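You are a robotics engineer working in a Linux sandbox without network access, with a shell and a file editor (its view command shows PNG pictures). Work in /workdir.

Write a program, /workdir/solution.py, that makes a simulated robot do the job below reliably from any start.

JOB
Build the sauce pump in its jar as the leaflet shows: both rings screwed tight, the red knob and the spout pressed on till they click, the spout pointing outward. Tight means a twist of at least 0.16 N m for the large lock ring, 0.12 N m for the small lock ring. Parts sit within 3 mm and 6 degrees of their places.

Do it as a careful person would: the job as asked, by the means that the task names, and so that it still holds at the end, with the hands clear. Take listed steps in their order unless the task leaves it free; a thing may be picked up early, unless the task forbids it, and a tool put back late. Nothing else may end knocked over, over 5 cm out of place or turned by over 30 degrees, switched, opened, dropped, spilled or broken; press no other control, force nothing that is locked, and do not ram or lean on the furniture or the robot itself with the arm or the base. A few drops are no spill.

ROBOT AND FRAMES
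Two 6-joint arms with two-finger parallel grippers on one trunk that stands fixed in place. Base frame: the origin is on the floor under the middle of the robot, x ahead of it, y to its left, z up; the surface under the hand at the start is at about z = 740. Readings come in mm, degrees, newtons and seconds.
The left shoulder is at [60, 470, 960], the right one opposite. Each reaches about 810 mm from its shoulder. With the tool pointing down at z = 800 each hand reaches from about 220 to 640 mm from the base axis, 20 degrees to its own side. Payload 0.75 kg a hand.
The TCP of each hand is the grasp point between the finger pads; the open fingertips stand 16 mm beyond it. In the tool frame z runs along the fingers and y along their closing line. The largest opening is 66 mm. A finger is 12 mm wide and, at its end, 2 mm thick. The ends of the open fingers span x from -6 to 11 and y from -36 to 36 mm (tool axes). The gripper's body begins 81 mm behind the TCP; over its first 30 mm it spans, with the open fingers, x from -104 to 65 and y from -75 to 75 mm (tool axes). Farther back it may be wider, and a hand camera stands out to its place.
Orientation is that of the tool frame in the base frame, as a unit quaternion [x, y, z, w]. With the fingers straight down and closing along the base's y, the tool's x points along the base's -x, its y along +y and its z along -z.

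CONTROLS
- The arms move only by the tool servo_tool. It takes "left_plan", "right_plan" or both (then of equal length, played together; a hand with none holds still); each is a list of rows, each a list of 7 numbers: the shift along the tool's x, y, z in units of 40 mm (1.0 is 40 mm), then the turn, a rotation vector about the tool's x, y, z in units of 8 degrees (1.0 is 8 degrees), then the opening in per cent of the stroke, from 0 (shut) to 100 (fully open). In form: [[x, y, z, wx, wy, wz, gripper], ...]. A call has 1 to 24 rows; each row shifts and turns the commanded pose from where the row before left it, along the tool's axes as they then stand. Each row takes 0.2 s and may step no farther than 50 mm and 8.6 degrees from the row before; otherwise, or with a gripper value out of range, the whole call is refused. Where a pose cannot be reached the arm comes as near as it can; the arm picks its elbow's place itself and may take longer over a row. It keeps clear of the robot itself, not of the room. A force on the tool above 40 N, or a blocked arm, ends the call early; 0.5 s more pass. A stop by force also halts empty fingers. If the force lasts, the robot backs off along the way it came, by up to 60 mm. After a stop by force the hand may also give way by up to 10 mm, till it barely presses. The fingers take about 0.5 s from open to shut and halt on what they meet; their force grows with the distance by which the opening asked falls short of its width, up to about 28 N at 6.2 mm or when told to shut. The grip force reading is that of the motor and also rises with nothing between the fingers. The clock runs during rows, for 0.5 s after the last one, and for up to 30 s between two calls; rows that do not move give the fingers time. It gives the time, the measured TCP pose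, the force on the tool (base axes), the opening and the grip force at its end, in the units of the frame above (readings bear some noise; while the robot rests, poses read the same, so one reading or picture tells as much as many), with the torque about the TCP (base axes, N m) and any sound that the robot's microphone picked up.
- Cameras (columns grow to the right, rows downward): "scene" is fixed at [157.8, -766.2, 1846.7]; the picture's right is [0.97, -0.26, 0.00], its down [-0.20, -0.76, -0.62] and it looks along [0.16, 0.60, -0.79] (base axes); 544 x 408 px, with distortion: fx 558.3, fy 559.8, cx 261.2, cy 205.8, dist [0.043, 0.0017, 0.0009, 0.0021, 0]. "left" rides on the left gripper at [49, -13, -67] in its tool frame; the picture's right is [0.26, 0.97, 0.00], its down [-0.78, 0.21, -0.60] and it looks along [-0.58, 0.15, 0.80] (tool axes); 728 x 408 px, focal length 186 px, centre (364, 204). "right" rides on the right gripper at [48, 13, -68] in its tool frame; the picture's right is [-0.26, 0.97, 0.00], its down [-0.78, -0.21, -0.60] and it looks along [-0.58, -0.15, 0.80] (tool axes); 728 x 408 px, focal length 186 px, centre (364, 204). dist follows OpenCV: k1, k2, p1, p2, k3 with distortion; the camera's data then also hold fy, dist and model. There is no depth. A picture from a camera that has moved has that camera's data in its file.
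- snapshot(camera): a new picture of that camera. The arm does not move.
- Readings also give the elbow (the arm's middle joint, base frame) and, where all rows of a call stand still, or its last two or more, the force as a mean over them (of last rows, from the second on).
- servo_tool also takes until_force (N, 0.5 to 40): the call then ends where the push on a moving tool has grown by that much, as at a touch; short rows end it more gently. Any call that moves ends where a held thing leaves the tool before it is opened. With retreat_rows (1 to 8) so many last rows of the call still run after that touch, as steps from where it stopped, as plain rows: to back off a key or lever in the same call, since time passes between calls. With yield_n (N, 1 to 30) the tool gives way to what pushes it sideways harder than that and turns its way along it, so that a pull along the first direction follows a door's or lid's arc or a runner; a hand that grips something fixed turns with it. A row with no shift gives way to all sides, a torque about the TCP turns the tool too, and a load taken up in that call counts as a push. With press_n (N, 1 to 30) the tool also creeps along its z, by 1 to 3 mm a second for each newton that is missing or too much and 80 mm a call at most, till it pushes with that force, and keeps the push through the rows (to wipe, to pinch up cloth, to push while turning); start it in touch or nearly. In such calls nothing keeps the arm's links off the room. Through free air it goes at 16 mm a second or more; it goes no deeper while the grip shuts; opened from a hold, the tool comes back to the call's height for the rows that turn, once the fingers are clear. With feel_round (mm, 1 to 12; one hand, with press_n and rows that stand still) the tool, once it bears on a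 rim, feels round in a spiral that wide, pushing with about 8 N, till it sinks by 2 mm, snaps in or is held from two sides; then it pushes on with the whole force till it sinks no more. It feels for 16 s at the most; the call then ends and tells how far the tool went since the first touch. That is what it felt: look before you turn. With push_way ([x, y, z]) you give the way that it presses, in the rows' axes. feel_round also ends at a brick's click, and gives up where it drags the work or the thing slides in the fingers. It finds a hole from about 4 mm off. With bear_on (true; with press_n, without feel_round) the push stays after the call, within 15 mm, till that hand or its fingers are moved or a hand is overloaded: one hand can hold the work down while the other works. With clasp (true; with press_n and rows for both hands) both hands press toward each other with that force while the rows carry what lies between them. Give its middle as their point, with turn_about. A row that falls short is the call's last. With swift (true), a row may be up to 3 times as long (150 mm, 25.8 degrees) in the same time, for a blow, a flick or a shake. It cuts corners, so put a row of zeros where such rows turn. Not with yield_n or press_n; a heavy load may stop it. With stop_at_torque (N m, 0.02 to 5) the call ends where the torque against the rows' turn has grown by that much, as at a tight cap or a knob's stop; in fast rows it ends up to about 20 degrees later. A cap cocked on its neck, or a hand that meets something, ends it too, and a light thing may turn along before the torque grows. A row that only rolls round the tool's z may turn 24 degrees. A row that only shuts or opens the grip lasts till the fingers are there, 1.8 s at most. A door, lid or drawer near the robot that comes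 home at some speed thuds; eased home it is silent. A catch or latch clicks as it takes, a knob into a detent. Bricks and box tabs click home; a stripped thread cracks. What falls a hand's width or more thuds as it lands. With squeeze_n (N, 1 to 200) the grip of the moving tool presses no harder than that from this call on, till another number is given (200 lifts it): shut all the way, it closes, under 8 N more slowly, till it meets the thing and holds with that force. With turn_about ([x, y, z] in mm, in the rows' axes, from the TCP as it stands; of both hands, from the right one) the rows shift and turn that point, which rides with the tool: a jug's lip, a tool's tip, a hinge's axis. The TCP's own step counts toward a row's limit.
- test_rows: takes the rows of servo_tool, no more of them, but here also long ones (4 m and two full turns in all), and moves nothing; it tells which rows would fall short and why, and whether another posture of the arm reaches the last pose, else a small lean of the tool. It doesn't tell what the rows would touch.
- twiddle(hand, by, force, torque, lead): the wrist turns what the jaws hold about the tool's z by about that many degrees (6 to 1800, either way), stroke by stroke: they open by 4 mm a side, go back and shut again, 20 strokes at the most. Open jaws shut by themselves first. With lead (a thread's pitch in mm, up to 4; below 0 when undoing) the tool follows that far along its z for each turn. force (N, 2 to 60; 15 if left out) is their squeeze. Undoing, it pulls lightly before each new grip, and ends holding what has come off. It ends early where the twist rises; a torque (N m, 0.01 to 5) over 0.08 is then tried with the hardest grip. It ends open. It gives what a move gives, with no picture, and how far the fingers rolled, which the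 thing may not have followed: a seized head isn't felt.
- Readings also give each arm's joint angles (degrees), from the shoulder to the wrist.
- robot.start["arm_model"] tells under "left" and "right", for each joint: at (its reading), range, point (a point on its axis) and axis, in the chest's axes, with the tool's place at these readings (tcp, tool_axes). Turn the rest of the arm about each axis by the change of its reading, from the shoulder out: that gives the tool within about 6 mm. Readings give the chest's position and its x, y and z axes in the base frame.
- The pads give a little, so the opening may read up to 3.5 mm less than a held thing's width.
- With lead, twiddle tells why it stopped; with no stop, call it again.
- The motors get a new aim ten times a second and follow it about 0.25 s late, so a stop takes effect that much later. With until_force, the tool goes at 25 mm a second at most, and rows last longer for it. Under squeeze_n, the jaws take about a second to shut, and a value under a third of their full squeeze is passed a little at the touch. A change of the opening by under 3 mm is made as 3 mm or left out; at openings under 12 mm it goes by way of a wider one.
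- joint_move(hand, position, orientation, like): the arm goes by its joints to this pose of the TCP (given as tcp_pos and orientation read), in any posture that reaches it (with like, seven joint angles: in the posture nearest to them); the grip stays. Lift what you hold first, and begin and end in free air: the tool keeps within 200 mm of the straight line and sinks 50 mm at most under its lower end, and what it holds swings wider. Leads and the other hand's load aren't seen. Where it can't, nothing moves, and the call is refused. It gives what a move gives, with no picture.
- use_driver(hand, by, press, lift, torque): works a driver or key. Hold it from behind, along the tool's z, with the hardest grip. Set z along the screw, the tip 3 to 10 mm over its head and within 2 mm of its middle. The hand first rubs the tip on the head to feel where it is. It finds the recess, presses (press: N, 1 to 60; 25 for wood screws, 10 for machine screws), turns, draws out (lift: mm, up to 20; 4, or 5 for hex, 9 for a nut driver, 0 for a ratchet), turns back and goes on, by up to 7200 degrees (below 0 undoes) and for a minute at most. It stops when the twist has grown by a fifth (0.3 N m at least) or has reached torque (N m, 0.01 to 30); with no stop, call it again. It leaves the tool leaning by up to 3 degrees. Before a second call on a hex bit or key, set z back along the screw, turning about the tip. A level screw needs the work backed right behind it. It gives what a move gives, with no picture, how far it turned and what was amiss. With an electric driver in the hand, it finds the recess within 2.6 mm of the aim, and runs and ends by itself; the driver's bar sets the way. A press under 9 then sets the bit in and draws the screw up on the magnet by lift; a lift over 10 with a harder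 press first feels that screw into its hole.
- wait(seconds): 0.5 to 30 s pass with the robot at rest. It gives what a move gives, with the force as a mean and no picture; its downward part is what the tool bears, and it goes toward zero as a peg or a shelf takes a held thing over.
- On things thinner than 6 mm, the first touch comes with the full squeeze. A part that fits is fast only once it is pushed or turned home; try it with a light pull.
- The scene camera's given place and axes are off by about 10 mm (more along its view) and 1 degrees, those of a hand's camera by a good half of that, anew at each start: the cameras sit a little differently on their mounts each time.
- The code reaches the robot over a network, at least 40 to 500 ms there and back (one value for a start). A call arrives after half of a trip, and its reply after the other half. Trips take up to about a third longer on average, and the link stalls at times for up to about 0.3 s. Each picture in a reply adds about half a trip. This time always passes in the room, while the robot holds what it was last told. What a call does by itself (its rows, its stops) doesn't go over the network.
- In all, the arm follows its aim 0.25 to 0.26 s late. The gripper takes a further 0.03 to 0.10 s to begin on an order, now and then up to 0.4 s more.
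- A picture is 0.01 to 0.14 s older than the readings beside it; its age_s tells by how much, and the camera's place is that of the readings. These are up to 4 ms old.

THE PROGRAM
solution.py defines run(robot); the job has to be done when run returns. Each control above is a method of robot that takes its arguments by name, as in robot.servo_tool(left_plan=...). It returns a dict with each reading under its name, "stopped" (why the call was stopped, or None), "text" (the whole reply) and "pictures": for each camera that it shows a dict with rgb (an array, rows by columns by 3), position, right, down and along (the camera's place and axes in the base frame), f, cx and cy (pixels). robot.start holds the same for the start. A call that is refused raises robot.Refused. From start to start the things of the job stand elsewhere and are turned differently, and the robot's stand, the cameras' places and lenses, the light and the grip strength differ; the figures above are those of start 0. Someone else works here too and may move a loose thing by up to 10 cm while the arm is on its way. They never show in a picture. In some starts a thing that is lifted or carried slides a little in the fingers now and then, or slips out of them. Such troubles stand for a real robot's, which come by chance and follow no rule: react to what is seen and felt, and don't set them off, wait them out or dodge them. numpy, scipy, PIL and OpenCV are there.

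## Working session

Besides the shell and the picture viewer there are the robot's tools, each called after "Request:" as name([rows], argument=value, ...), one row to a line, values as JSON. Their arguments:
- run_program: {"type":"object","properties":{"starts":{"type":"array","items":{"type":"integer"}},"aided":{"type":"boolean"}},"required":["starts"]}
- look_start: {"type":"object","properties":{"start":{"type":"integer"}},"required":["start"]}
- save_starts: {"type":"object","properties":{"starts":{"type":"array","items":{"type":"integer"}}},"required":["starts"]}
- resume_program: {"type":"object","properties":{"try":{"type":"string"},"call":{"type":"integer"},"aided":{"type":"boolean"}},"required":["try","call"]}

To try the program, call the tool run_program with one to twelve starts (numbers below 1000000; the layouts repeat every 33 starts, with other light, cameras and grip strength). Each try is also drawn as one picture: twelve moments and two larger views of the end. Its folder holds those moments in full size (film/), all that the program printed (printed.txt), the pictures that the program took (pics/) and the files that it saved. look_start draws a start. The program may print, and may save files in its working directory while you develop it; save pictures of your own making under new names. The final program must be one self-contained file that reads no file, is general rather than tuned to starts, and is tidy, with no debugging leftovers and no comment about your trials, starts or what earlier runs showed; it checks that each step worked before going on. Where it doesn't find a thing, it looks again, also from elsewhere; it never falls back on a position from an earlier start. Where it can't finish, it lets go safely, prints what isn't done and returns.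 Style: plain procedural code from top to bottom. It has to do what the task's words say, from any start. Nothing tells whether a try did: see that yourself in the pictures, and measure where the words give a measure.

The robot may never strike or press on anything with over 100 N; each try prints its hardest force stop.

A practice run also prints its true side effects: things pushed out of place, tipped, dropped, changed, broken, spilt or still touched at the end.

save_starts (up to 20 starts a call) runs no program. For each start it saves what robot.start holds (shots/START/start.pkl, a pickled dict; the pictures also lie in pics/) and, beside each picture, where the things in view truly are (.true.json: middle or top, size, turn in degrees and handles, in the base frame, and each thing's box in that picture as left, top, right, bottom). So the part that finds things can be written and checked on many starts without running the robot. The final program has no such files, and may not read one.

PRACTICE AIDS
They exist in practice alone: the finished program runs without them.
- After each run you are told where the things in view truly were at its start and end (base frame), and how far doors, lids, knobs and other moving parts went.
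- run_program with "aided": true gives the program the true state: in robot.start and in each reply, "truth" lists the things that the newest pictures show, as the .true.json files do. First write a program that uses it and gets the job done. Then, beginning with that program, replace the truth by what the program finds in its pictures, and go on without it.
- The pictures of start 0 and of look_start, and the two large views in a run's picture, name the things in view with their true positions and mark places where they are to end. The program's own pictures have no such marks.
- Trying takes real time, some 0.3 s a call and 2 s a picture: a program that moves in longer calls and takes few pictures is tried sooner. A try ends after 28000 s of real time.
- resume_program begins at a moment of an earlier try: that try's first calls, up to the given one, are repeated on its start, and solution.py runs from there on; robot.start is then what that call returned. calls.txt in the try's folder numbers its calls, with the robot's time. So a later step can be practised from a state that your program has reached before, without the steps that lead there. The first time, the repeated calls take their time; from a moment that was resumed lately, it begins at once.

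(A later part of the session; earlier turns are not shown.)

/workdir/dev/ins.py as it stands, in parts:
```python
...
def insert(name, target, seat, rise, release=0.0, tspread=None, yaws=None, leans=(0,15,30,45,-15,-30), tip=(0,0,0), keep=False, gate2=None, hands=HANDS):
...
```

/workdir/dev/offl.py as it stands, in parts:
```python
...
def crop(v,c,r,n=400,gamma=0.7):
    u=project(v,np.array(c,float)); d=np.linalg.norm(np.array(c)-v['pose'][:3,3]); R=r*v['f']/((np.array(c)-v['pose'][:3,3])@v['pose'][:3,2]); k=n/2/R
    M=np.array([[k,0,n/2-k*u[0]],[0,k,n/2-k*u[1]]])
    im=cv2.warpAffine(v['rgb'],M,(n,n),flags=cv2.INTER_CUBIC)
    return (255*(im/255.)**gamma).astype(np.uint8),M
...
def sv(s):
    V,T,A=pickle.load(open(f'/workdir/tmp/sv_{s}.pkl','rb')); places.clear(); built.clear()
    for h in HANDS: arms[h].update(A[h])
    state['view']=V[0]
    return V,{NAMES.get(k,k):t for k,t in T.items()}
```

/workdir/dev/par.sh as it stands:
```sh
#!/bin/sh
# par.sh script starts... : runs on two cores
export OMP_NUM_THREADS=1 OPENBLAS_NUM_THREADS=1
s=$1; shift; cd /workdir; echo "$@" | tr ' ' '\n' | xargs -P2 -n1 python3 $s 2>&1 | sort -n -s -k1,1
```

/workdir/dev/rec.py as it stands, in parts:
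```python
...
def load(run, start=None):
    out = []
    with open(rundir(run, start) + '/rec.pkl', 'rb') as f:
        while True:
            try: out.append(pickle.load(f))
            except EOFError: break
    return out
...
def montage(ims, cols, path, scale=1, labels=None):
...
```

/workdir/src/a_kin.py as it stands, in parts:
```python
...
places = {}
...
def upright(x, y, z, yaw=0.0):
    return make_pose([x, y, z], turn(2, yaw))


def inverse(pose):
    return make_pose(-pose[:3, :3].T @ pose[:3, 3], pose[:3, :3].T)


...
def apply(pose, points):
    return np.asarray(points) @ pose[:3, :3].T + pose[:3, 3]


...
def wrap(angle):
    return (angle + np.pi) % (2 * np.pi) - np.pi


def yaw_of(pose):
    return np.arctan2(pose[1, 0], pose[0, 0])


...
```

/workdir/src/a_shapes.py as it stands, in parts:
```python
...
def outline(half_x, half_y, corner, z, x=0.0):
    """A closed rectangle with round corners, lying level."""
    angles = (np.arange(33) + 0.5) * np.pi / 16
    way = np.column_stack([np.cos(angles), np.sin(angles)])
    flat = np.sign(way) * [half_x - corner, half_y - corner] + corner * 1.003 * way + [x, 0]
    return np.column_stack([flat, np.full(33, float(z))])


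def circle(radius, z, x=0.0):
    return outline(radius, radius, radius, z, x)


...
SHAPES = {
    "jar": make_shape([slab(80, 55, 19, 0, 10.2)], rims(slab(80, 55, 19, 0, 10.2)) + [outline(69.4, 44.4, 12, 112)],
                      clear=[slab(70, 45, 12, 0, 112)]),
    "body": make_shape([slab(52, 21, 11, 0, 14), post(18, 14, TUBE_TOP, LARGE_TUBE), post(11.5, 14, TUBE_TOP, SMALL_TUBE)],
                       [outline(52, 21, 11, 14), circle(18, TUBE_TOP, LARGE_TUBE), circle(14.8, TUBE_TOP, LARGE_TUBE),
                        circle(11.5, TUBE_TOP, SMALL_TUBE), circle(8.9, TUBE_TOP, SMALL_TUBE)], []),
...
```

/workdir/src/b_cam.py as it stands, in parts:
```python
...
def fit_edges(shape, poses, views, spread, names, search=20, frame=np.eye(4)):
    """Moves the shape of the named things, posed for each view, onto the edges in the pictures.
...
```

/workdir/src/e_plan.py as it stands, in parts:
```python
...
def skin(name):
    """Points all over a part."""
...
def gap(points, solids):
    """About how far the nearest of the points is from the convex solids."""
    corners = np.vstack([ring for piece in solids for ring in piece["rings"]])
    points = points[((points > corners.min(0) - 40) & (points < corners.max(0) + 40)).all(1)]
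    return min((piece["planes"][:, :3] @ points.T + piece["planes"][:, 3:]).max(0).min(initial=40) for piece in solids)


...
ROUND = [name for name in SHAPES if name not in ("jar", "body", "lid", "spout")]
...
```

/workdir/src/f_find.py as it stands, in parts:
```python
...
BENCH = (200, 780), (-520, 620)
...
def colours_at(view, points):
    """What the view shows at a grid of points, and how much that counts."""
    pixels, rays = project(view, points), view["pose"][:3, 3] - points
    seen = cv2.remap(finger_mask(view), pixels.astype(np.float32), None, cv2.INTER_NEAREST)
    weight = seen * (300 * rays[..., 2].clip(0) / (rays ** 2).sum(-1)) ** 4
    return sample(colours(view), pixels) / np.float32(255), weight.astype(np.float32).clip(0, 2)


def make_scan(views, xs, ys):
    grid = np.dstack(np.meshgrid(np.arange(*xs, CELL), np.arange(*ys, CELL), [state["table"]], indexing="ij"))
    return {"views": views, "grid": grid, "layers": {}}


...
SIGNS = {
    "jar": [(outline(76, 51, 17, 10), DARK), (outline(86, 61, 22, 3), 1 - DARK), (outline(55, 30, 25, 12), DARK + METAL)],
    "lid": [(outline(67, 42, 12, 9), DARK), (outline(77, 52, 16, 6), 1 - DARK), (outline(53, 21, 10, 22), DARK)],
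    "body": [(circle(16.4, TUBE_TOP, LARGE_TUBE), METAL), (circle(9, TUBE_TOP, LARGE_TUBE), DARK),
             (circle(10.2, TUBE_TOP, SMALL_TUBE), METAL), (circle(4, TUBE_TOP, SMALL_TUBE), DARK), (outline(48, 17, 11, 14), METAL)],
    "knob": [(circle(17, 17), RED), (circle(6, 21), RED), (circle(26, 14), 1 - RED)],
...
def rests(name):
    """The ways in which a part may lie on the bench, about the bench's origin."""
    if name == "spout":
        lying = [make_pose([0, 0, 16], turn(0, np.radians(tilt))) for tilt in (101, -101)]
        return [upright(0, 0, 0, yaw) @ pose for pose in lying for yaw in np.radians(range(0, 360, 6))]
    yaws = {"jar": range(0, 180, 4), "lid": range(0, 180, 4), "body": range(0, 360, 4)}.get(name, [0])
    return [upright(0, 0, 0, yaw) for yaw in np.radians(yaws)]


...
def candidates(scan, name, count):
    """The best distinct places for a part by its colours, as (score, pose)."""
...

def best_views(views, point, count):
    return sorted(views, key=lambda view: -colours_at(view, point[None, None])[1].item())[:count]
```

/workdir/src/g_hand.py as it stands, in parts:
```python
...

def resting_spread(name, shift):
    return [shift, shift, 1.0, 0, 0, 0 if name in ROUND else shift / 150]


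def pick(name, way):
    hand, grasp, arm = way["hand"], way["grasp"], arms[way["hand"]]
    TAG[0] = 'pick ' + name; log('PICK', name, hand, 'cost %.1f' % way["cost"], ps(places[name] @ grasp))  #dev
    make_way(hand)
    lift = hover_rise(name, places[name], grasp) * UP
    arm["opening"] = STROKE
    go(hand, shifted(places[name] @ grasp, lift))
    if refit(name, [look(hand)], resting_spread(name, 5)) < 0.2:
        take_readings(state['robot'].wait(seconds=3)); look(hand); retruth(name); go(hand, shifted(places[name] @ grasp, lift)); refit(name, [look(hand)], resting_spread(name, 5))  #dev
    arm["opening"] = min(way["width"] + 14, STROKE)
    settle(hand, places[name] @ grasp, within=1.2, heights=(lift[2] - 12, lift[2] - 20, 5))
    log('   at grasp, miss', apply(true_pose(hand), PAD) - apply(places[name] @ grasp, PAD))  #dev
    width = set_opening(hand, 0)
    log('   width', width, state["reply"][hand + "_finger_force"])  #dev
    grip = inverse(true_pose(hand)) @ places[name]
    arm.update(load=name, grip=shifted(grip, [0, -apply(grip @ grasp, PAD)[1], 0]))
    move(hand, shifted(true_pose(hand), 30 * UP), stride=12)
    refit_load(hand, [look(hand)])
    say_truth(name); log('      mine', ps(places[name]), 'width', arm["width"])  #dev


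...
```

```bash
cd /workdir && cat dev/aid.py dev/ins.py dev/wrap.py dev/e12.py dev/show.py
```

```text
import os as _os
NAMES = {'pump jar': 'jar', 'pump body': 'body', 'large valve ball': 'large ball', 'small valve ball': 'small ball', 'pump spring': 'spring',
         'piston rod': 'rod', 'pump lid': 'lid', 'guide bush': 'bush', 'portion collar': 'first collar', 'portion collar 2': 'second collar',
         'large lock ring': 'large ring', 'small lock ring': 'small ring', 'plunger knob': 'knob', 'pump spout': 'spout'}
def truth_places(T):
    clutter = [np.zeros((0, 3))]
    for n, t in T.items():
        c = np.array(t['centre'], float); yaw = np.radians(t['yaw'])
        if n in NAMES:
            m = NAMES[n]
            places[m] = upright(c[0], c[1], 740, 0 if m in ROUND else yaw)
            if m == 'spout':
                R = turn(2, yaw) @ turn(0, np.radians(t['tilt'])); places[m] = make_pose(c - R @ [31, 0, 33], R)
        elif max(t['size']) < 200:
            g = np.stack(np.meshgrid(*[np.linspace(-s / 2, s / 2, int(s / 8) + 2) for s in t['size']]), -1).reshape(-1, 3)
            clutter.append(apply(upright(*c, yaw), g))
    state['clutter'] = np.vstack(clutter)
def checkpoint(tag=''):
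    d = ({k: v for k, v in state.items() if k != 'robot'}, arms, places, built)
    _pk.dump(d, open('ck_%d.pkl' % _N[0], 'wb')); log('CHECKPOINT', tag)
def restore(robot, path):
    s, a, p, b = _pk.load(open(path, 'rb')); state.update(s); state['robot'] = robot
    for h in HANDS: arms[h].update(a[h])
    places.update(p); built.extend(b); _N[0] = int(path.split('_')[-1][:-4])
def say_truth(*names):
    for n, m in NAMES.items():
        if m in names and n in _T: log('      truth', m, _T[n]['centre'], 'yaw', _T[n]['yaw'], 'tilt', _T[n]['tilt'])
def ps(pose): return '%s yaw %.1f tilt %.1f' % (pose[:3, 3], np.degrees(yaw_of(pose)), tilt_of(pose))
def cached_start(robot, s):
    R = []
    with open('/workdir/runs/012_start%d/rec.pkl' % s, 'rb') as f:
        while True:
            try: R.append(_pk.load(f))
            except EOFError: break
    class Rob: start = R[0]
    start_arms(Rob); state['robot'] = robot
    cal = _pk.load(open('/workdir/tmp/cal12_%d.pkl' % s, 'rb'))
    for h in HANDS: arms[h].update(R[-1]['arms'][h]); arms[h].update(cal[h]); arms[h].setdefault('load', None)
    take_readings([r for r in R if 'clock' in r][-1]); _N[0] = R[-1]['n']
    import json
    for c in ('scene', 'left', 'right'):
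        seen = set()
        for t in json.load(open('/workdir/shots/%d/pics/000_%s.true.json' % (s, c)))['things']:
            n = t['name'] + (' 2' if t['name'] in seen else ''); seen.add(t['name']); _T.setdefault(n, t)
    truth_places(_T)
def press(hand, force, rows=6, **kw):
    way = true_pose(hand)[:3, :3].T @ -UP
    row = [0.0] * 6 + [100 * arms[hand]['opening'] / STROKE]
    r = take_readings(state['robot'].servo_tool(**{hand + '_plan': [row] * rows}, press_n=force, push_way=way.tolist(), **kw)); forget_command(hand)
    return r
def retruth(name):
    keep = dict(places); c = state['clutter']; truth_places(_T); new = places[name]; places.update(keep); state['clutter'] = c
    if np.linalg.norm(new[:3,3] - keep[name][:3,3]) > 12: places[name] = new
def insert(name, target, seat, rise, release=0.0, tspread=None, yaws=None, leans=(0,15,30,45,-15,-30), tip=(0,0,0), keep=False, gate2=None, hands=HANDS):
    retruth(name)
    base = places[target] @ seat
    goals = turns_of(base) if name in ROUND else [base @ upright(0,0,0,a) for a in (yaws or [0])]
    way = plan(name, places[name], goals, rise, leans, hands)
    hand = way['hand']; seat = inverse(places[target]) @ way['goal']
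    pick(name, way); TAG[0] = 'put ' + name
    def at(h):
        P = places[target] @ seat
        return tool_for(hand, upright(*(P[:3,3] + h * UP), yaw_of(P)))
    go(hand, viewpoint(hand, at(rise + HOVER), target))
    v = [look(hand)]
    sp = tspread or [3,3,1.5,0,0,0.02]
    refit(target, v, sp); refit_load(hand, v, 6)
    move(hand, at(rise + 15), stride=15)
    v += [look(hand)]
    refit(target, v, np.array(sp)/3, 0); refit_load(hand, v[1:], 0)
    rel = lambda: inverse(places[target] @ seat) @ places[name]
    gate = gate2 or rise
    settle(hand, at(gate + 4), apply(arms[hand]['grip'], tip), within=0.6, heights=(5,) if not gate2 else (rise - gate + 3, 12, 5))
    log('   hover', ps(rel())); say_truth(name, target)
    for h in [gate - 9, release] if gate - 9 > release else [release]:
        st = move(hand, aim_at(hand, at(h), apply(arms[hand]['grip'], tip)), stride=8, free=False)
        log('   down to', h, st, ps(rel()), 'force', arms[hand]['force']); look(hand); say_truth(name, target)
        if h == gate - 9 and rel()[2,3] > gate - 3.5:
            press(hand, 10, feel_round=4); log('   felt', ps(rel())); say_truth(name, target)
    if keep: return hand, way, rel
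    let_go(hand, way['width']); look(hand); say_truth(name, target); built.append(name)
    places[name] = places[target] @ seat
    checkpoint(name)
import pickle as _pk, time as _time, traceback as _tb
np.set_printoptions(precision=2, suppress=True, linewidth=200)
def log(*a):
    with open('log.txt', 'a') as f: print('%6.1f #%d' % (state.get('reply', {}).get('clock', 0), _N[0]), *a, file=f)
_N = [0]; _T = {}; TAG = ['']
def _keep(r, name, kw):
    d = dict(r); d['tag'] = TAG[0]; d['call'] = (name, kw); d['n'] = _N[0]
    d['arms'] = {h: {k: v for k, v in arms[h].items() } for h in HANDS}; d['places'] = dict(places); d['built'] = list(built)
    with open('rec.pkl', 'ab') as f: _pk.dump(d, f)
    seen = set()
    for t in r.get('truth') or []:
        n = t['name'] + (' 2' if t['name'] in seen else ''); seen.add(t['name']); _T[n] = t
class _Proxy:
    def __init__(s, robot):
        s._r = robot; s.start = robot.start; s.Refused = robot.Refused; _keep(robot.start, 'start', {})
    def __getattr__(s, name):
        def call(**kw):
            r = getattr(s._r, name)(**kw); _N[0] += 1; _keep(r, name, kw)
            extra = [l for l in r['text'].split('\n') if l and not l.startswith(('left_', 'right_', 'clock', 'chest', 'left joints', 'right joints'))]
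            if name != 'snapshot' and (extra or r['stopped']): log('   >>', name, r['stopped'], extra)
            return r
        return call
def run(robot):
    t = _time.time()
    try: main(_Proxy(robot))
    except Exception:
        log(_tb.format_exc()); print(_tb.format_exc()[-600:])
    log('real time', round(_time.time() - t))
def push(hand, name, forces, rel):
    anchor = true_pose(hand)
    for f in forces:
        st = move(hand, shifted(anchor, (true_pose(hand)[2,3] - anchor[2,3]) * UP), push=f)
        log('pushed', f, st, ps(rel()), arms[hand]['force']); heard = state['reply'].get('heard'); v = [look(hand)]; say_truth(name)
        if heard or st: break
    move(hand, shifted(anchor, (true_pose(hand)[2,3] - anchor[2,3]) * UP), push=0.01); log('eased', ps(rel()), arms[hand]['force'])
def main(robot):
    restore(robot, '/workdir/runs/023_start0/ck_372.pkl')
    places['spout'] = places['body'] @ upright(SMALL_TUBE,0,TUBE_TOP-15)
    hand = 'right'
    best = None
    for hd in (0, 180):
        for lean in (0, 10, -10, 20, -20):
            R = pointing(hd, lean); g = make_pose(np.array([0,0,26]) - R @ PAD, R)
            c = pose_cost(hand, places['spout'] @ g, 50, 37, obstacles('spout')) + abs(lean) / 5
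            log(hd, lean, c)
            if best is None or c < best[0]: best = (c, g)
    g = best[1]; arms[hand]['opening'] = 50
    move(hand, shifted(true_pose(hand), 50 * UP))
    go(hand, shifted(places['spout'] @ g, 65 * UP))
    refit('spout', [look(hand)], [1,1,1.5,0.01,0.01,0.05])
    settle(hand, places['spout'] @ g, within=0.8, heights=(40, 20, 5))
    log(set_opening(hand, 0)); look(hand); say_truth('spout')
    grip = inverse(true_pose(hand)) @ places['spout']; arms[hand].update(load='spout', grip=grip)
    rel = lambda: inverse(places['body']) @ places['spout']
    checkpoint('held')
    push(hand, 'spout', (4, 8, 12, 16, 20, 24, 28), rel)
    arms[hand]['load'] = None; set_opening(hand, 40, rows=2); move(hand, shifted(true_pose(hand), 60 * UP), stride=12); look(hand); say_truth('spout', 'jar')
    checkpoint('end')
"""show.py run start n1 n2 ... [-r raw] [-z zoom radius px] : pictures with the model as it stood after them"""
from offl import *
def restore_at(R,i):
    r=R[i]
    for h in HANDS: arms[h].update(r['arms'][h])
    places.clear(); places.update(r.get('places',{}))
def view_at(R,n,after=False):
    i=[k for k,r in enumerate(R) if r['n']==n][0]
    restore_at(R,i); state['reply']=[r for r in R[:i+1] if 'clock' in r][-1]
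    for h in HANDS:
        arms[h].setdefault('base',np.zeros(3)); arms[h]['width']=state['reply'][h+'_grip_width']
    h=[c for c in R[i]['pictures'] if c!='scene'][0]
    if after and i+1<len(R) and 'places' in R[i+1]: places.update(R[i+1]['places'])
    return view_of(h,R[i]['pictures'][h])
def overlay(v,raw=False,k=2,box=(170,0,570,330),names=None):
    x0,y0,x1,y1=box; im=cv2.resize(v['rgb'][y0:y1,x0:x1],None,fx=k,fy=k,interpolation=cv2.INTER_CUBIC); im=(255*(im/255.)**.7).astype(np.uint8)
    if not raw:
        for nm in names or places:
            P=places[nm]
            if np.linalg.norm(P[:3,3]-v['pose'][:3,3])>330: continue
            e=visible_edges(SHAPES[nm],P,v,[nm])
            for p in (project(v,apply(P,e[:,:3]))-[x0,y0]+.5)*k-.5: cv2.circle(im,(int(p[0]*16),int(p[1]*16)),14,(255,0,255),-1,cv2.LINE_AA,4)
    return im
if __name__=='__main__':
    a=sys.argv[1:]; R=load(int(a[0]),int(a[1])); ns=[int(x) for x in a[2:] if x.isdigit()]
    box=(0,0,728,408) if '-f' in a else (240,100,520,330) if '-z' in a else (170,40,590,408); k=1 if '-f' in a else 2.5 if '-z' in a else 1.7
    ims=[overlay(view_at(R,n,True),'-r' in a,k,box) for n in ns]
    montage(ims,min(len(ims),2),'/workdir/tmp/o.png',labels=ns)
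```

View /workdir/start0/pics/000_scene.png

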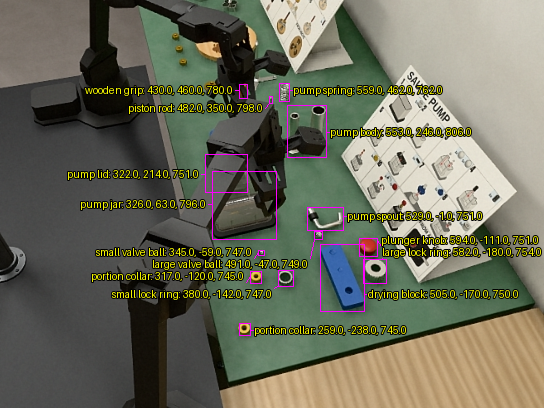

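```bash
cd /workdir && cat dev/rec.py dev/zoom.py dev/prep.py dev/layouts.py | head -90; python3 - <<'E'
import sys; sys.path.insert(0,'dev')
from offl import *
V,T=sv(99)
for k,t in T.items(): print(k,{a:b for a,b in t.items() if a not in('name','box')})
E
```

```text
import pickle, glob, numpy as np, cv2
def rundir(run, start=None):
    return sorted(glob.glob(f'/workdir/runs/{run:03d}_start{"*" if start is None else start}'))[0]
def load(run, start=None):
    out = []
    with open(rundir(run, start) + '/rec.pkl', 'rb') as f:
        while True:
            try: out.append(pickle.load(f))
            except EOFError: break
    return out
def pics(recs):
    return [(r['tag'], c, p, r) for r in recs for c, p in r['pictures'].items()]
def montage(ims, cols, path, scale=1, labels=None):
    ims = [cv2.resize(i, None, fx=scale, fy=scale, interpolation=cv2.INTER_CUBIC) if scale != 1 else i.copy() for i in ims]
    h = max(i.shape[0] for i in ims); w = max(i.shape[1] for i in ims)
    W = np.zeros((h * -(-len(ims) // cols), w * cols, 3), np.uint8)
    for k, i in enumerate(ims):
        i = np.ascontiguousarray(i)
        if labels: cv2.putText(i, str(labels[k]), (3, 14), 0, 0.5, (255, 255, 0), 1)
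        W[k // cols * h:k // cols * h + i.shape[0], k % cols * w:k % cols * w + i.shape[1]] = i
    cv2.imwrite(path, W[..., ::-1])
"""zoom.py run start name radius n1 n2 ... [-r] : crops round a part"""
from show import *
a=sys.argv[1:]; R=load(int(a[0]),int(a[1])); name=a[2].split('@')[0]; rad=float(a[3]); ns=[int(x) for x in a[4:] if x.isdigit()]; ims=[]
for n in ns:
    v=view_at(R,n,True); P=places[name]; c=apply(P,eval(a[2].split('@')[1]) if '@' in a[2] else SHAPES[name]['middle'])
    im,M=crop(v,c,rad,450,.6)
    if '-r' not in a:
        for nm,Q in places.items():
            if np.linalg.norm(Q[:3,3]-c)<200:
                for p in project(v,apply(Q,visible_edges(SHAPES[nm],Q,v,[nm])[:,:3]))@M[:,:2].T+M[:,2]:
                    if abs(p).max()<999: cv2.circle(im,(int(p[0]*16),int(p[1]*16)),16,(255,0,255),-1,cv2.LINE_AA,4)
    ims.append(im)
montage(ims,min(3,len(ims)),'/workdir/tmp/o.png',labels=ns)
"""calibrates the survey runs, caches views + truth in tmp/sv_<start>.pkl"""
from offl import *
import pickle, json
cv2.setNumThreads(1)
for s in map(int, sys.argv[1:]):
    d=glob.glob(f'/workdir/runs/0[23]?_start{s}')[0]; R=load(int(d.split('/')[-1][:3]),s); places.clear()
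    V=new_views(R); t=time.time(); n=calibrate(V[:20]); t=time.time()-t
    T={}
    for r in R[::-1]:
        for th in r.get('truth') or []:
            k=th['name']
            if k=='portion collar' and k in T and np.linalg.norm(np.subtract(T[k]['centre'],th['centre']))>5: k+=' 2'
            T.setdefault(k,th)
    for v in V: place_view(v); v.pop('truth'); v.pop('clear',None); v.pop('tones',None)
    pickle.dump((V,T,{h:dict(arms[h]) for h in HANDS}),open(f'/workdir/tmp/sv_{s}.pkl','wb'))
    print(s,n,round(t),len(T),flush=True)
import json, numpy as np
def layout(s):
    seen={}
    for c in ['scene','left','right']:
        for th in json.load(open(f'/workdir/shots/{s%33}/pics/000_{c}.true.json'))['things']:
            seen[(th['name'],tuple(th['centre']))]=th
    out={}
    for k,th in seen.items():
        n=k[0]
        if n in out: n+=' 2'
        out[n]=th
    return out
jar {'centre': [326.0, 63.0, 796.0], 'size': [160.0, 110.0, 112.0], 'yaw': -179.0, 'tilt': 0, 'foot_top_z': [740.0, 852.0]}
body {'centre': [553.0, 246.0, 806.0], 'size': [104.0, 42.0, 132.0], 'yaw': -177.0, 'tilt': 0, 'foot_top_z': [740.0, 872.0]}
large ball {'centre': [491.0, -47.0, 749.0], 'size': [19.0, 19.0, 19.0], 'yaw': -145.0, 'tilt': 0, 'foot_top_z': [740.0, 759.0]}
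small ball {'centre': [345.0, -59.0, 747.0], 'size': [14.0, 14.0, 14.0], 'yaw': 137.0, 'tilt': 0, 'foot_top_z': [740.0, 754.0]}
spring {'centre': [559.0, 462.0, 762.0], 'size': [28.0, 27.0, 45.0], 'yaw': -37.0, 'tilt': 0, 'foot_top_z': [740.0, 785.0]}
rod {'centre': [482.0, 350.0, 798.0], 'size': [29.0, 29.0, 115.0], 'yaw': 99.0, 'tilt': 0, 'foot_top_z': [740.0, 855.0]}
lid {'centre': [322.0, 214.0, 751.0], 'size': [144.0, 94.0, 22.0], 'yaw': -93.0, 'tilt': 0, 'foot_top_z': [740.0, 762.0]}
bush {'centre': [326.0, 357.0, 751.0], 'size': [35.0, 35.0, 23.0], 'yaw': -18.0, 'tilt': 0, 'foot_top_z': [740.0, 763.0]}
first collar {'centre': [317.0, -120.0, 745.0], 'size': [24.0, 23.0, 11.0], 'yaw': -129.0, 'tilt': 0, 'foot_top_z': [740.0, 751.0]}
second collar {'centre': [259.0, -238.0, 745.0], 'size': [24.0, 23.0, 11.0], 'yaw': 151.0, 'tilt': 0, 'foot_top_z': [740.0, 751.0]}
large ring {'centre': [582.0, -180.0, 754.0], 'size': [48.0, 48.0, 28.0], 'yaw': -37.0, 'tilt': 0, 'foot_top_z': [740.0, 768.0]}
small ring {'centre': [380.0, -142.0, 747.0], 'size': [34.0, 34.0, 15.0], 'yaw': -59.0, 'tilt': 0, 'foot_top_z': [740.0, 755.0]}
knob {'centre': [594.0, -111.0, 751.0], 'size': [40.0, 38.0, 22.0], 'yaw': 93.0, 'tilt': 0, 'foot_top_z': [740.0, 762.0]}
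spout {'centre': [529.0, -1.0, 751.0], 'size': [85.0, 23.0, 66.0], 'yaw': 6.0, 'tilt': 101, 'foot_top_z': [733.0, 768.0]}
drying block {'centre': [505.0, -170.0, 750.0], 'size': [160.0, 50.0, 20.0], 'yaw': -90.0, 'tilt': 0, 'foot_top_z': [740.0, 760.0]}
wooden grip {'centre': [430.0, 460.0, 780.0], 'size': [28.0, 27.0, 80.0], 'yaw': 90.0, 'tilt': 0, 'foot_top_z': [740.0, 820.0]}
sauce pump leaflet {'centre': [749.0, -13.0, 873.0], 'size': [420.0, 193.0, 265.0], 'yaw': -86.0, 'tilt': 0, 'foot_top_z': [740.0, 1005.0]}
drip tray {'centre': [490.0, -685.0, 750.0], 'size': [190.0, 85.0, 20.0], 'yaw': -90.0, 'tilt': 0, 'foot_top_z': [740.0, 760.0]}
terrine mould {'centre': [600.0, -685.0, 770.0], 'size': [160.0, 56.0, 60.0], 'yaw': -90.0, 'tilt': 0, 'foot_top_z': [740.0, 800.0]}
end knob {'centre': [340.0, 480.0, 750.0], 'size': [28.0, 27.0, 21.0], 'yaw': 90.0, 'tilt': 0, 'foot_top_z': [740.0, 761.0]}
three-armed stem {'centre': [512.0, 560.0, 812.0], 'size': [115.0, 100.0, 144.0], 'yaw': -90.0, 'tilt': 0, 'foot_top_z': [740.0, 884.0]}
```

```bash
cd /workdir && cat > dev/t27.py <<'E'
from offl import *
ims=[]
for s in range(99,132):
    V,T=sv(s)
    im=np.full((300,560,3),255,np.uint8)
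    f=lambda p:(int(280-p[1]/2+20),int(300-(p[0]-200)/2))
    for n,t in T.items():
        c=np.array(t['centre']); sz=t['size']; P=upright(c[0],c[1],0,np.radians(t['yaw']))
        q=apply(P,[[a*sz[0]/2,b*sz[1]/2,0] for a,b in((1,1),(1,-1),(-1,-1),(-1,1))])
        col=(255,0,0) if n=='jar' else (0,0,255) if n=='drying block' else (0,130,0) if n in SHAPES else (150,150,150)
        cv2.polylines(im,[np.int32([f(p) for p in q])],True,col,2 if n in('jar','drying block') else 1)
    for y in (470,-470): cv2.circle(im,f((60,y)),275,(200,200,0),1)
    ims.append(im)
    j=T['jar']; d=min(np.hypot(j['centre'][0]-60,j['centre'][1]-y) for y in (470,-470))
    print(s,j['centre'][:2],j['yaw'],round(d),end=' | ')
montage(ims,4,'/workdir/tmp/o.png',labels=list(range(99,132)),scale=0.8)
E
python3 dev/t27.py
```

```text
99 [326.0, 63.0] -179.0 486 | 100 [552.0, 120.0] -8.0 604 | 101 [420.0, -275.0] 0.0 409 | 102 [517.0, 24.0] 75.0 639 | 103 [448.0, -56.0] -86.0 567 | 104 [485.0, -20.0] -90.0 619 | 105 [539.0, -39.0] -157.0 644 | 106 [517.0, -19.0] 68.0 642 | 107 [436.0, 43.0] -93.0 569 | 108 [595.0, 57.0] 93.0 676 | 109 [462.0, -30.0] -81.0 596 | 110 [426.0, -29.0] 90.0 573 | 111 [549.0, 8.0] -167.0 673 | 112 [472.0, -30.0] -87.0 603 | 113 [524.0, -39.0] -86.0 633 | 114 [507.0, -34.0] -97.0 624 | 115 [469.0, -87.0] -87.0 560 | 116 [491.0, 133.0] -152.0 547 | 117 [551.0, 25.0] 121.0 663 | 118 [487.0, -128.0] -85.0 547 | 119 [535.0, 16.0] 170.0 657 | 120 [490.0, -133.0] 90.0 546 | 121 [513.0, -92.0] -5.0 590 | 122 [559.0, 74.0] 2.0 637 | 123 [472.0, 21.0] 76.0 609 | 124 [515.0, -40.0] -92.0 626 | 125 [429.0, -35.0] -88.0 570 | 126 [526.0, -82.0] -90.0 606 | 127 [490.0, -85.0] -81.0 577 | 128 [574.0, -120.0] -88.0 622 | 129 [521.0, -40.0] 8.0 630 | 130 [626.0, -78.0] -85.0 688 | 131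 [443.0, -57.0] 83.0 563 | 
```

View /workdir/tmp/o.png

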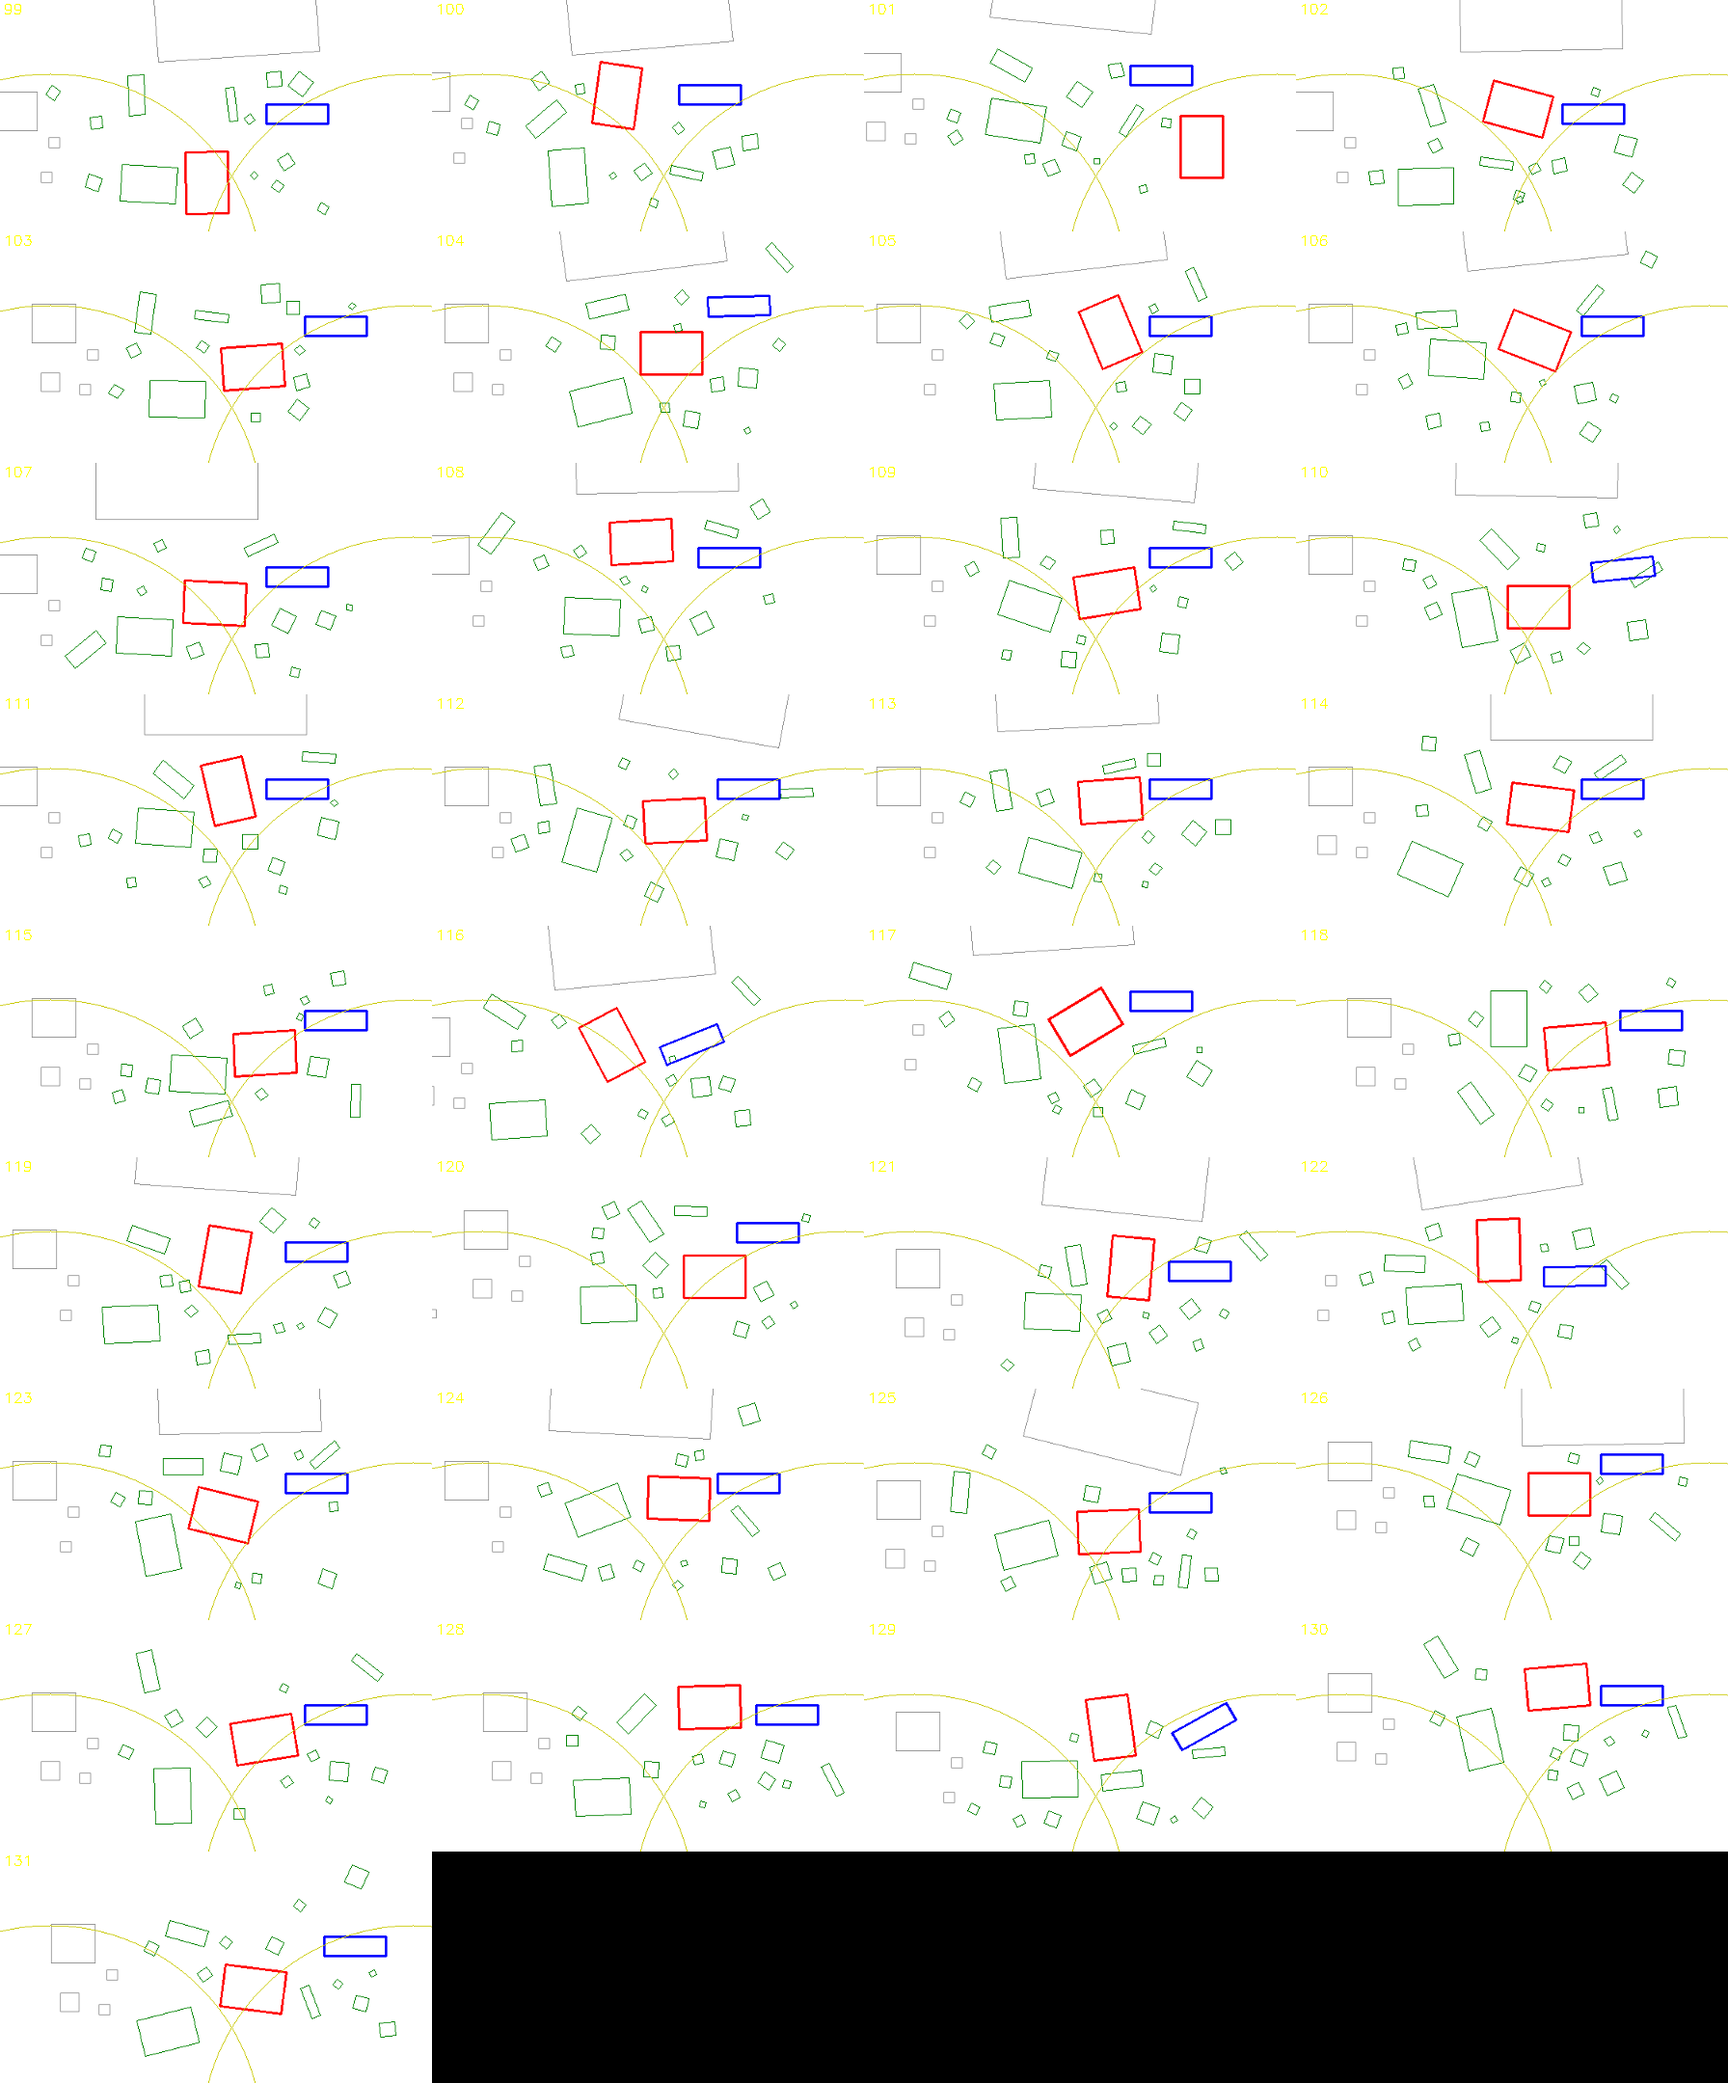

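```bash
cd /workdir && python3 - <<'E'
import re
s=open('src/f_find.py').read()
i=s.index('def best_views')
s=s[:i]+'''def best_views(views, point, count):
    return sorted(views, key=lambda view: -colours_at(view, point[None, None])[1].item())[:count]


def middle_of(name, pose=None):
    return apply(places[name] if pose is None else pose, SHAPES[name]["middle"])


def resting_spread(name, shift):
    """How far a part that lies about may be from where it is thought to be."""
    if name == "spout":
        return [shift, shift, shift, 0.04, 0.04, 0.04]
    return [shift, shift, 2.0 if "ball" in name else 1.0, 0, 0, 0 if name in ROUND else shift / 100]


def overlaps(name, pose):
    """Whether the part would lie inside one that is known."""
    core = (apply(pose, skin(name)) + middle_of(name, pose)) / 2
    return any(gap(apply(inverse(place), core), SHAPES[other]["bulk"]) < 0 for other, place in places.items() if other != name)


def locate(name, scan):
    """The likeliest place of a part by its colours and its edges, as (score, pose)."""
    found = [(score / (1 + (pose[1, 3] / 620) ** 8), pose) for score, pose in candidates(scan, name, 12) if not overlaps(name, pose)]
    found = sorted(found, key=lambda item: -item[0])[:5]
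    if name == "lid":
        found += [(score, pose @ upright(0, 0, 0, np.pi)) for score, pose in found]
    best = (0.0, np.eye(4))
    for score, pose in found:
        if score > 0.55 * found[0][0]:
            views = best_views(scan["views"], middle_of(name, pose), 7)
            correction, share, _ = fit_edges(SHAPES[name], [pose] * len(views), views, resting_spread(name, 3), [name], 8)
            DBG.append((name, score, share, pose @ correction))  #dev
            best = max(best, (score * share, pose @ correction), key=lambda item: item[0])
    return best


def find_parts(views):
    scan = make_scan(views, *BENCH)
    for name in SIGNS:
        score, places[name] = locate(name, scan)
        for view in views:
            view["things"][name] = places[name], SHAPES[name]["solids"]
DBG = []  #dev
'''
s=s.replace('''    yaws = {"jar"''','''    if "ball" in name:
        return [upright(0, 0, height) for height in (0, 9, 18)]
    yaws = {"jar"''')
# order: sure things first
a=s.index('    "jar": [(outline(76'); b=s.index('    "lid": [(outline(67'); c=s.index('    "body": [(circle(16.4')
s=s[:a]+s[b:c]+s[a:b]+s[c:]
open('src/f_find.py','w').write(s)
g=open('src/g_hand.py').read()
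a=g.index('def resting_spread'); b=g.index('def pick(')
open('src/g_hand.py','w').write(g[:a]+g[b:])
E
cat > dev/t28.py <<'E'
from offl import *
cv2.setNumThreads(1)
def err(n,P,T):
    c=apply(P,(31,0,33) if n=='spout' else (0,0,0))[:2]
    d=min(np.linalg.norm(c-T[m]['centre'][:2]) for m in T if m==n or 'collar' in n and 'collar' in m)
    if n in('lid','body') and abs(wrap(yaw_of(P)-np.radians(T[n]['yaw'])))>.2: d+=100
    if n=='spout' and abs(wrap(yaw_of(P)-np.radians(T[n]['yaw'])))>.3: d+=100
    return d
for s in map(int,sys.argv[1:]):
    V,T=sv(s); t0=time.time(); DBG.clear(); find_parts(V); out=[]
    pickle.dump((dict(places),[(n,a,b,P,err(n,P,T)) for n,a,b,P in DBG]),open(f'/workdir/tmp/det_{s}.pkl','wb'))
    for n in SIGNS:
        C=[(a*b,a,b,err(n,P,T),P) for m,a,b,P in DBG if m==n]
        g=max([c for c in C if c[3]<18],default=(0,0,0),key=lambda c:c[0]); b=max([c for c in C if c[3]>=18],default=(0,0,0),key=lambda c:c[0])
        if b[0]>.75*g[0] or g[0]<.15:
            out.append('%s%s %.2f*%.2f/%.2f*%.2f'%('FAIL ' if b[0]>=g[0] else '',n,g[1],g[2],b[1],b[2])+('@'+min(T,key=lambda m:np.linalg.norm(b[4][:2,3]-T[m]['centre'][:2])) if b[0] else ''))
    print(s,'%.0fs'%(time.time()-t0),' | '.join(out),flush=True)
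E
time dev/par.sh dev/t28.py $(seq 99 131)
```

```text
99 27s lid 0.93*0.58/0.93*0.44@lid
100 25s lid 0.90*0.58/0.90*0.45@lid
101 22s 
102 24s lid 0.81*0.50/0.81*0.39@lid
103 23s lid 0.81*0.59/0.81*0.45@lid
104 22s lid 0.78*0.46/0.78*0.37@lid
105 25s lid 0.85*0.60/0.85*0.45@lid
106 21s 
107 23s lid 0.80*0.56/0.80*0.46@lid
108 22s lid 0.87*0.56/0.87*0.42@lid
109 23s lid 0.90*0.60/0.90*0.48@lid
110 22s lid 0.87*0.59/0.87*0.44@lid | FAIL spout 0.00*0.00/0.51*0.20@small ring
111 22s lid 0.94*0.55/0.94*0.42@lid
112 23s lid 0.94*0.63/0.94*0.48@lid
113 23s 
114 22s lid 0.85*0.49/0.85*0.40@lid
115 23s lid 0.86*0.56/0.86*0.42@lid
116 23s lid 0.89*0.45/0.89*0.40@lid
117 23s lid 0.85*0.53/0.85*0.42@lid
118 23s lid 0.87*0.47/0.87*0.38@lid
119 24s lid 0.89*0.40/0.89*0.32@lid
120 23s lid 0.89*0.59/0.89*0.45@lid
121 23s 
122 27s 
123 23s lid 0.89*0.61/0.89*0.47@lid
124 24s lid 0.95*0.49/0.95*0.38@lid
125 23s lid 0.66*0.55/0.66*0.43@lid
126 22s 
127 27s lid 0.91*0.54/0.91*0.41@lid
128 28s lid 0.83*0.58/0.83*0.46@lid
129 24s lid 0.80*0.51/0.80*0.40@lid
130 28s 
131 24s lid 0.83*0.52/0.83*0.40@lid
real	6m45.337s
user	12m58.801s
sys	0m7.689s
```

```bash
cd /workdir && cat > dev/t29.py <<'E'
from offl import *
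D={s:pickle.load(open(f'/workdir/tmp/det_{s}.pkl','rb')) for s in range(99,132)}
for n in SIGNS:
    G=[];B=[]
    for s,(pl,C) in D.items():
        g=[(a*b,a,b,e,P[2,3]-740,s) for m,a,b,P,e in C if m==n and e<18]; b=[(a*b,a,b,s) for m,a,b,P,e in C if m==n and e>=18]
        if g: G.append(max(g))
        if b: B.append(max(b))
    G=np.array(G); print('%-14s'%n,'true min',G[:,:3].min(0),'med',np.median(G[:,:3],0),'z',G[:,4].min().round(1),np.median(G[:,4]).round(1),G[:,4].max().round(1),'false max',np.array(max(B)) if B else '')
V,T=sv(110); print(T['spout'],T['drying block']); c=np.array(T['spout']['centre'],float)
montage([crop(v,c,75,400)[0] for v in best_views(V,c,6)],3,'/workdir/tmp/o.png')
print(sv(116)[1]['small ball'],D[116][0]['small ball'][:3,3],sv(102)[1]['small ball'],D[102][0]['small ball'][:3,3])
E
python3 dev/t29.py
```

```text
lid            true min [0.36 0.66 0.4 ] med [0.48 0.87 0.55] z -0.9 0.6 2.3 false max [  0.46   0.94   0.48 112.  ]
jar            true min [0.17 0.59 0.29] med [0.25 0.66 0.38] z -0.5 1.6 2.5 false max [  0.11   0.49   0.23 113.  ]
body           true min [0.2  0.49 0.33] med [0.3  0.67 0.43] z -0.9 0.7 2.0 false max [  0.08   0.36   0.21 103.  ]
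knob           true min [0.34 0.88 0.37] med [0.51 0.94 0.55] z -1.1 0.8 2.8 false max [  0.08   0.55   0.15 114.  ]
rod            true min [0.27 0.86 0.3 ] med [0.37 0.9  0.4 ] z 0.6 1.2 2.1 false max [  0.1    0.53   0.2  112.  ]
bush           true min [0.35 0.86 0.36] med [0.44 0.99 0.46] z -0.4 0.4 1.4 false max [  0.08   0.52   0.15 120.  ]
first collar   true min [0.26 0.6  0.38] med [0.53 0.94 0.55] z 0.2 1.1 1.8 false max [  0.2    0.71   0.29 108.  ]
second collar  true min [0.21 0.46 0.32] med [0.47 0.9  0.52] z 0.3 1.0 2.2 false max [  0.2    0.71   0.29 108.  ]
spout          true min [0.22 0.7  0.27] med [0.28 0.87 0.32] z 14.8 16.3 18.1 false max [  0.14   0.55   0.26 126.  ]
large ring     true min [0.29 0.89 0.3 ] med [0.5  0.98 0.51] z -0.3 0.8 1.7 false max 
small ring     true min [0.23 0.88 0.26] med [0.5  0.97 0.52] z -0.5 0.7 1.4 false max 
spring         true min [0.2  0.48 0.33] med [0.29 0.71 0.41] z 0.1 0.8 1.8 false max [  0.14   0.54   0.26 125.  ]
large ball     true min [0.17 0.69 0.24] med [0.42 0.88 0.51] z -0.2 0.8 2.4 false max [  0.16   0.71   0.23 110.  ]
small ball     true min [0.31 0.93 0.33] med [0.45 0.98 0.46] z -0.8 0.8 19.6 false max [  0.24   0.71   0.34 131.  ]
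{'name': 'pump spout', 'centre': [510.0, -309.0, 758.0], 'size': [85.0, 23.0, 66.0], 'yaw': -58.0, 'tilt': 36, 'foot_top_z': [709.0, 806.0]} {'name': 'drying block', 'centre': [524.0, -248.0, 750.0], 'size': [160.0, 50.0, 20.0], 'yaw': -84.0, 'tilt': 0, 'foot_top_z': [740.0, 760.0]}
{'name': 'small valve ball', 'centre': [454.0, -24.0, 767.0], 'size': [14.0, 14.0, 14.0], 'yaw': -75.0, 'tilt': 0, 'foot_top_z': [760.0, 774.0]} [455.03 -28.01 759.61] {'name': 'small valve ball', 'centre': [281.0, 21.0, 758.0], 'size': [14.0, 14.0, 14.0], 'yaw': -63.0, 'tilt': 16, 'foot_top_z': [748.0, 767.0]} [293.04  23.26 749.01]
```

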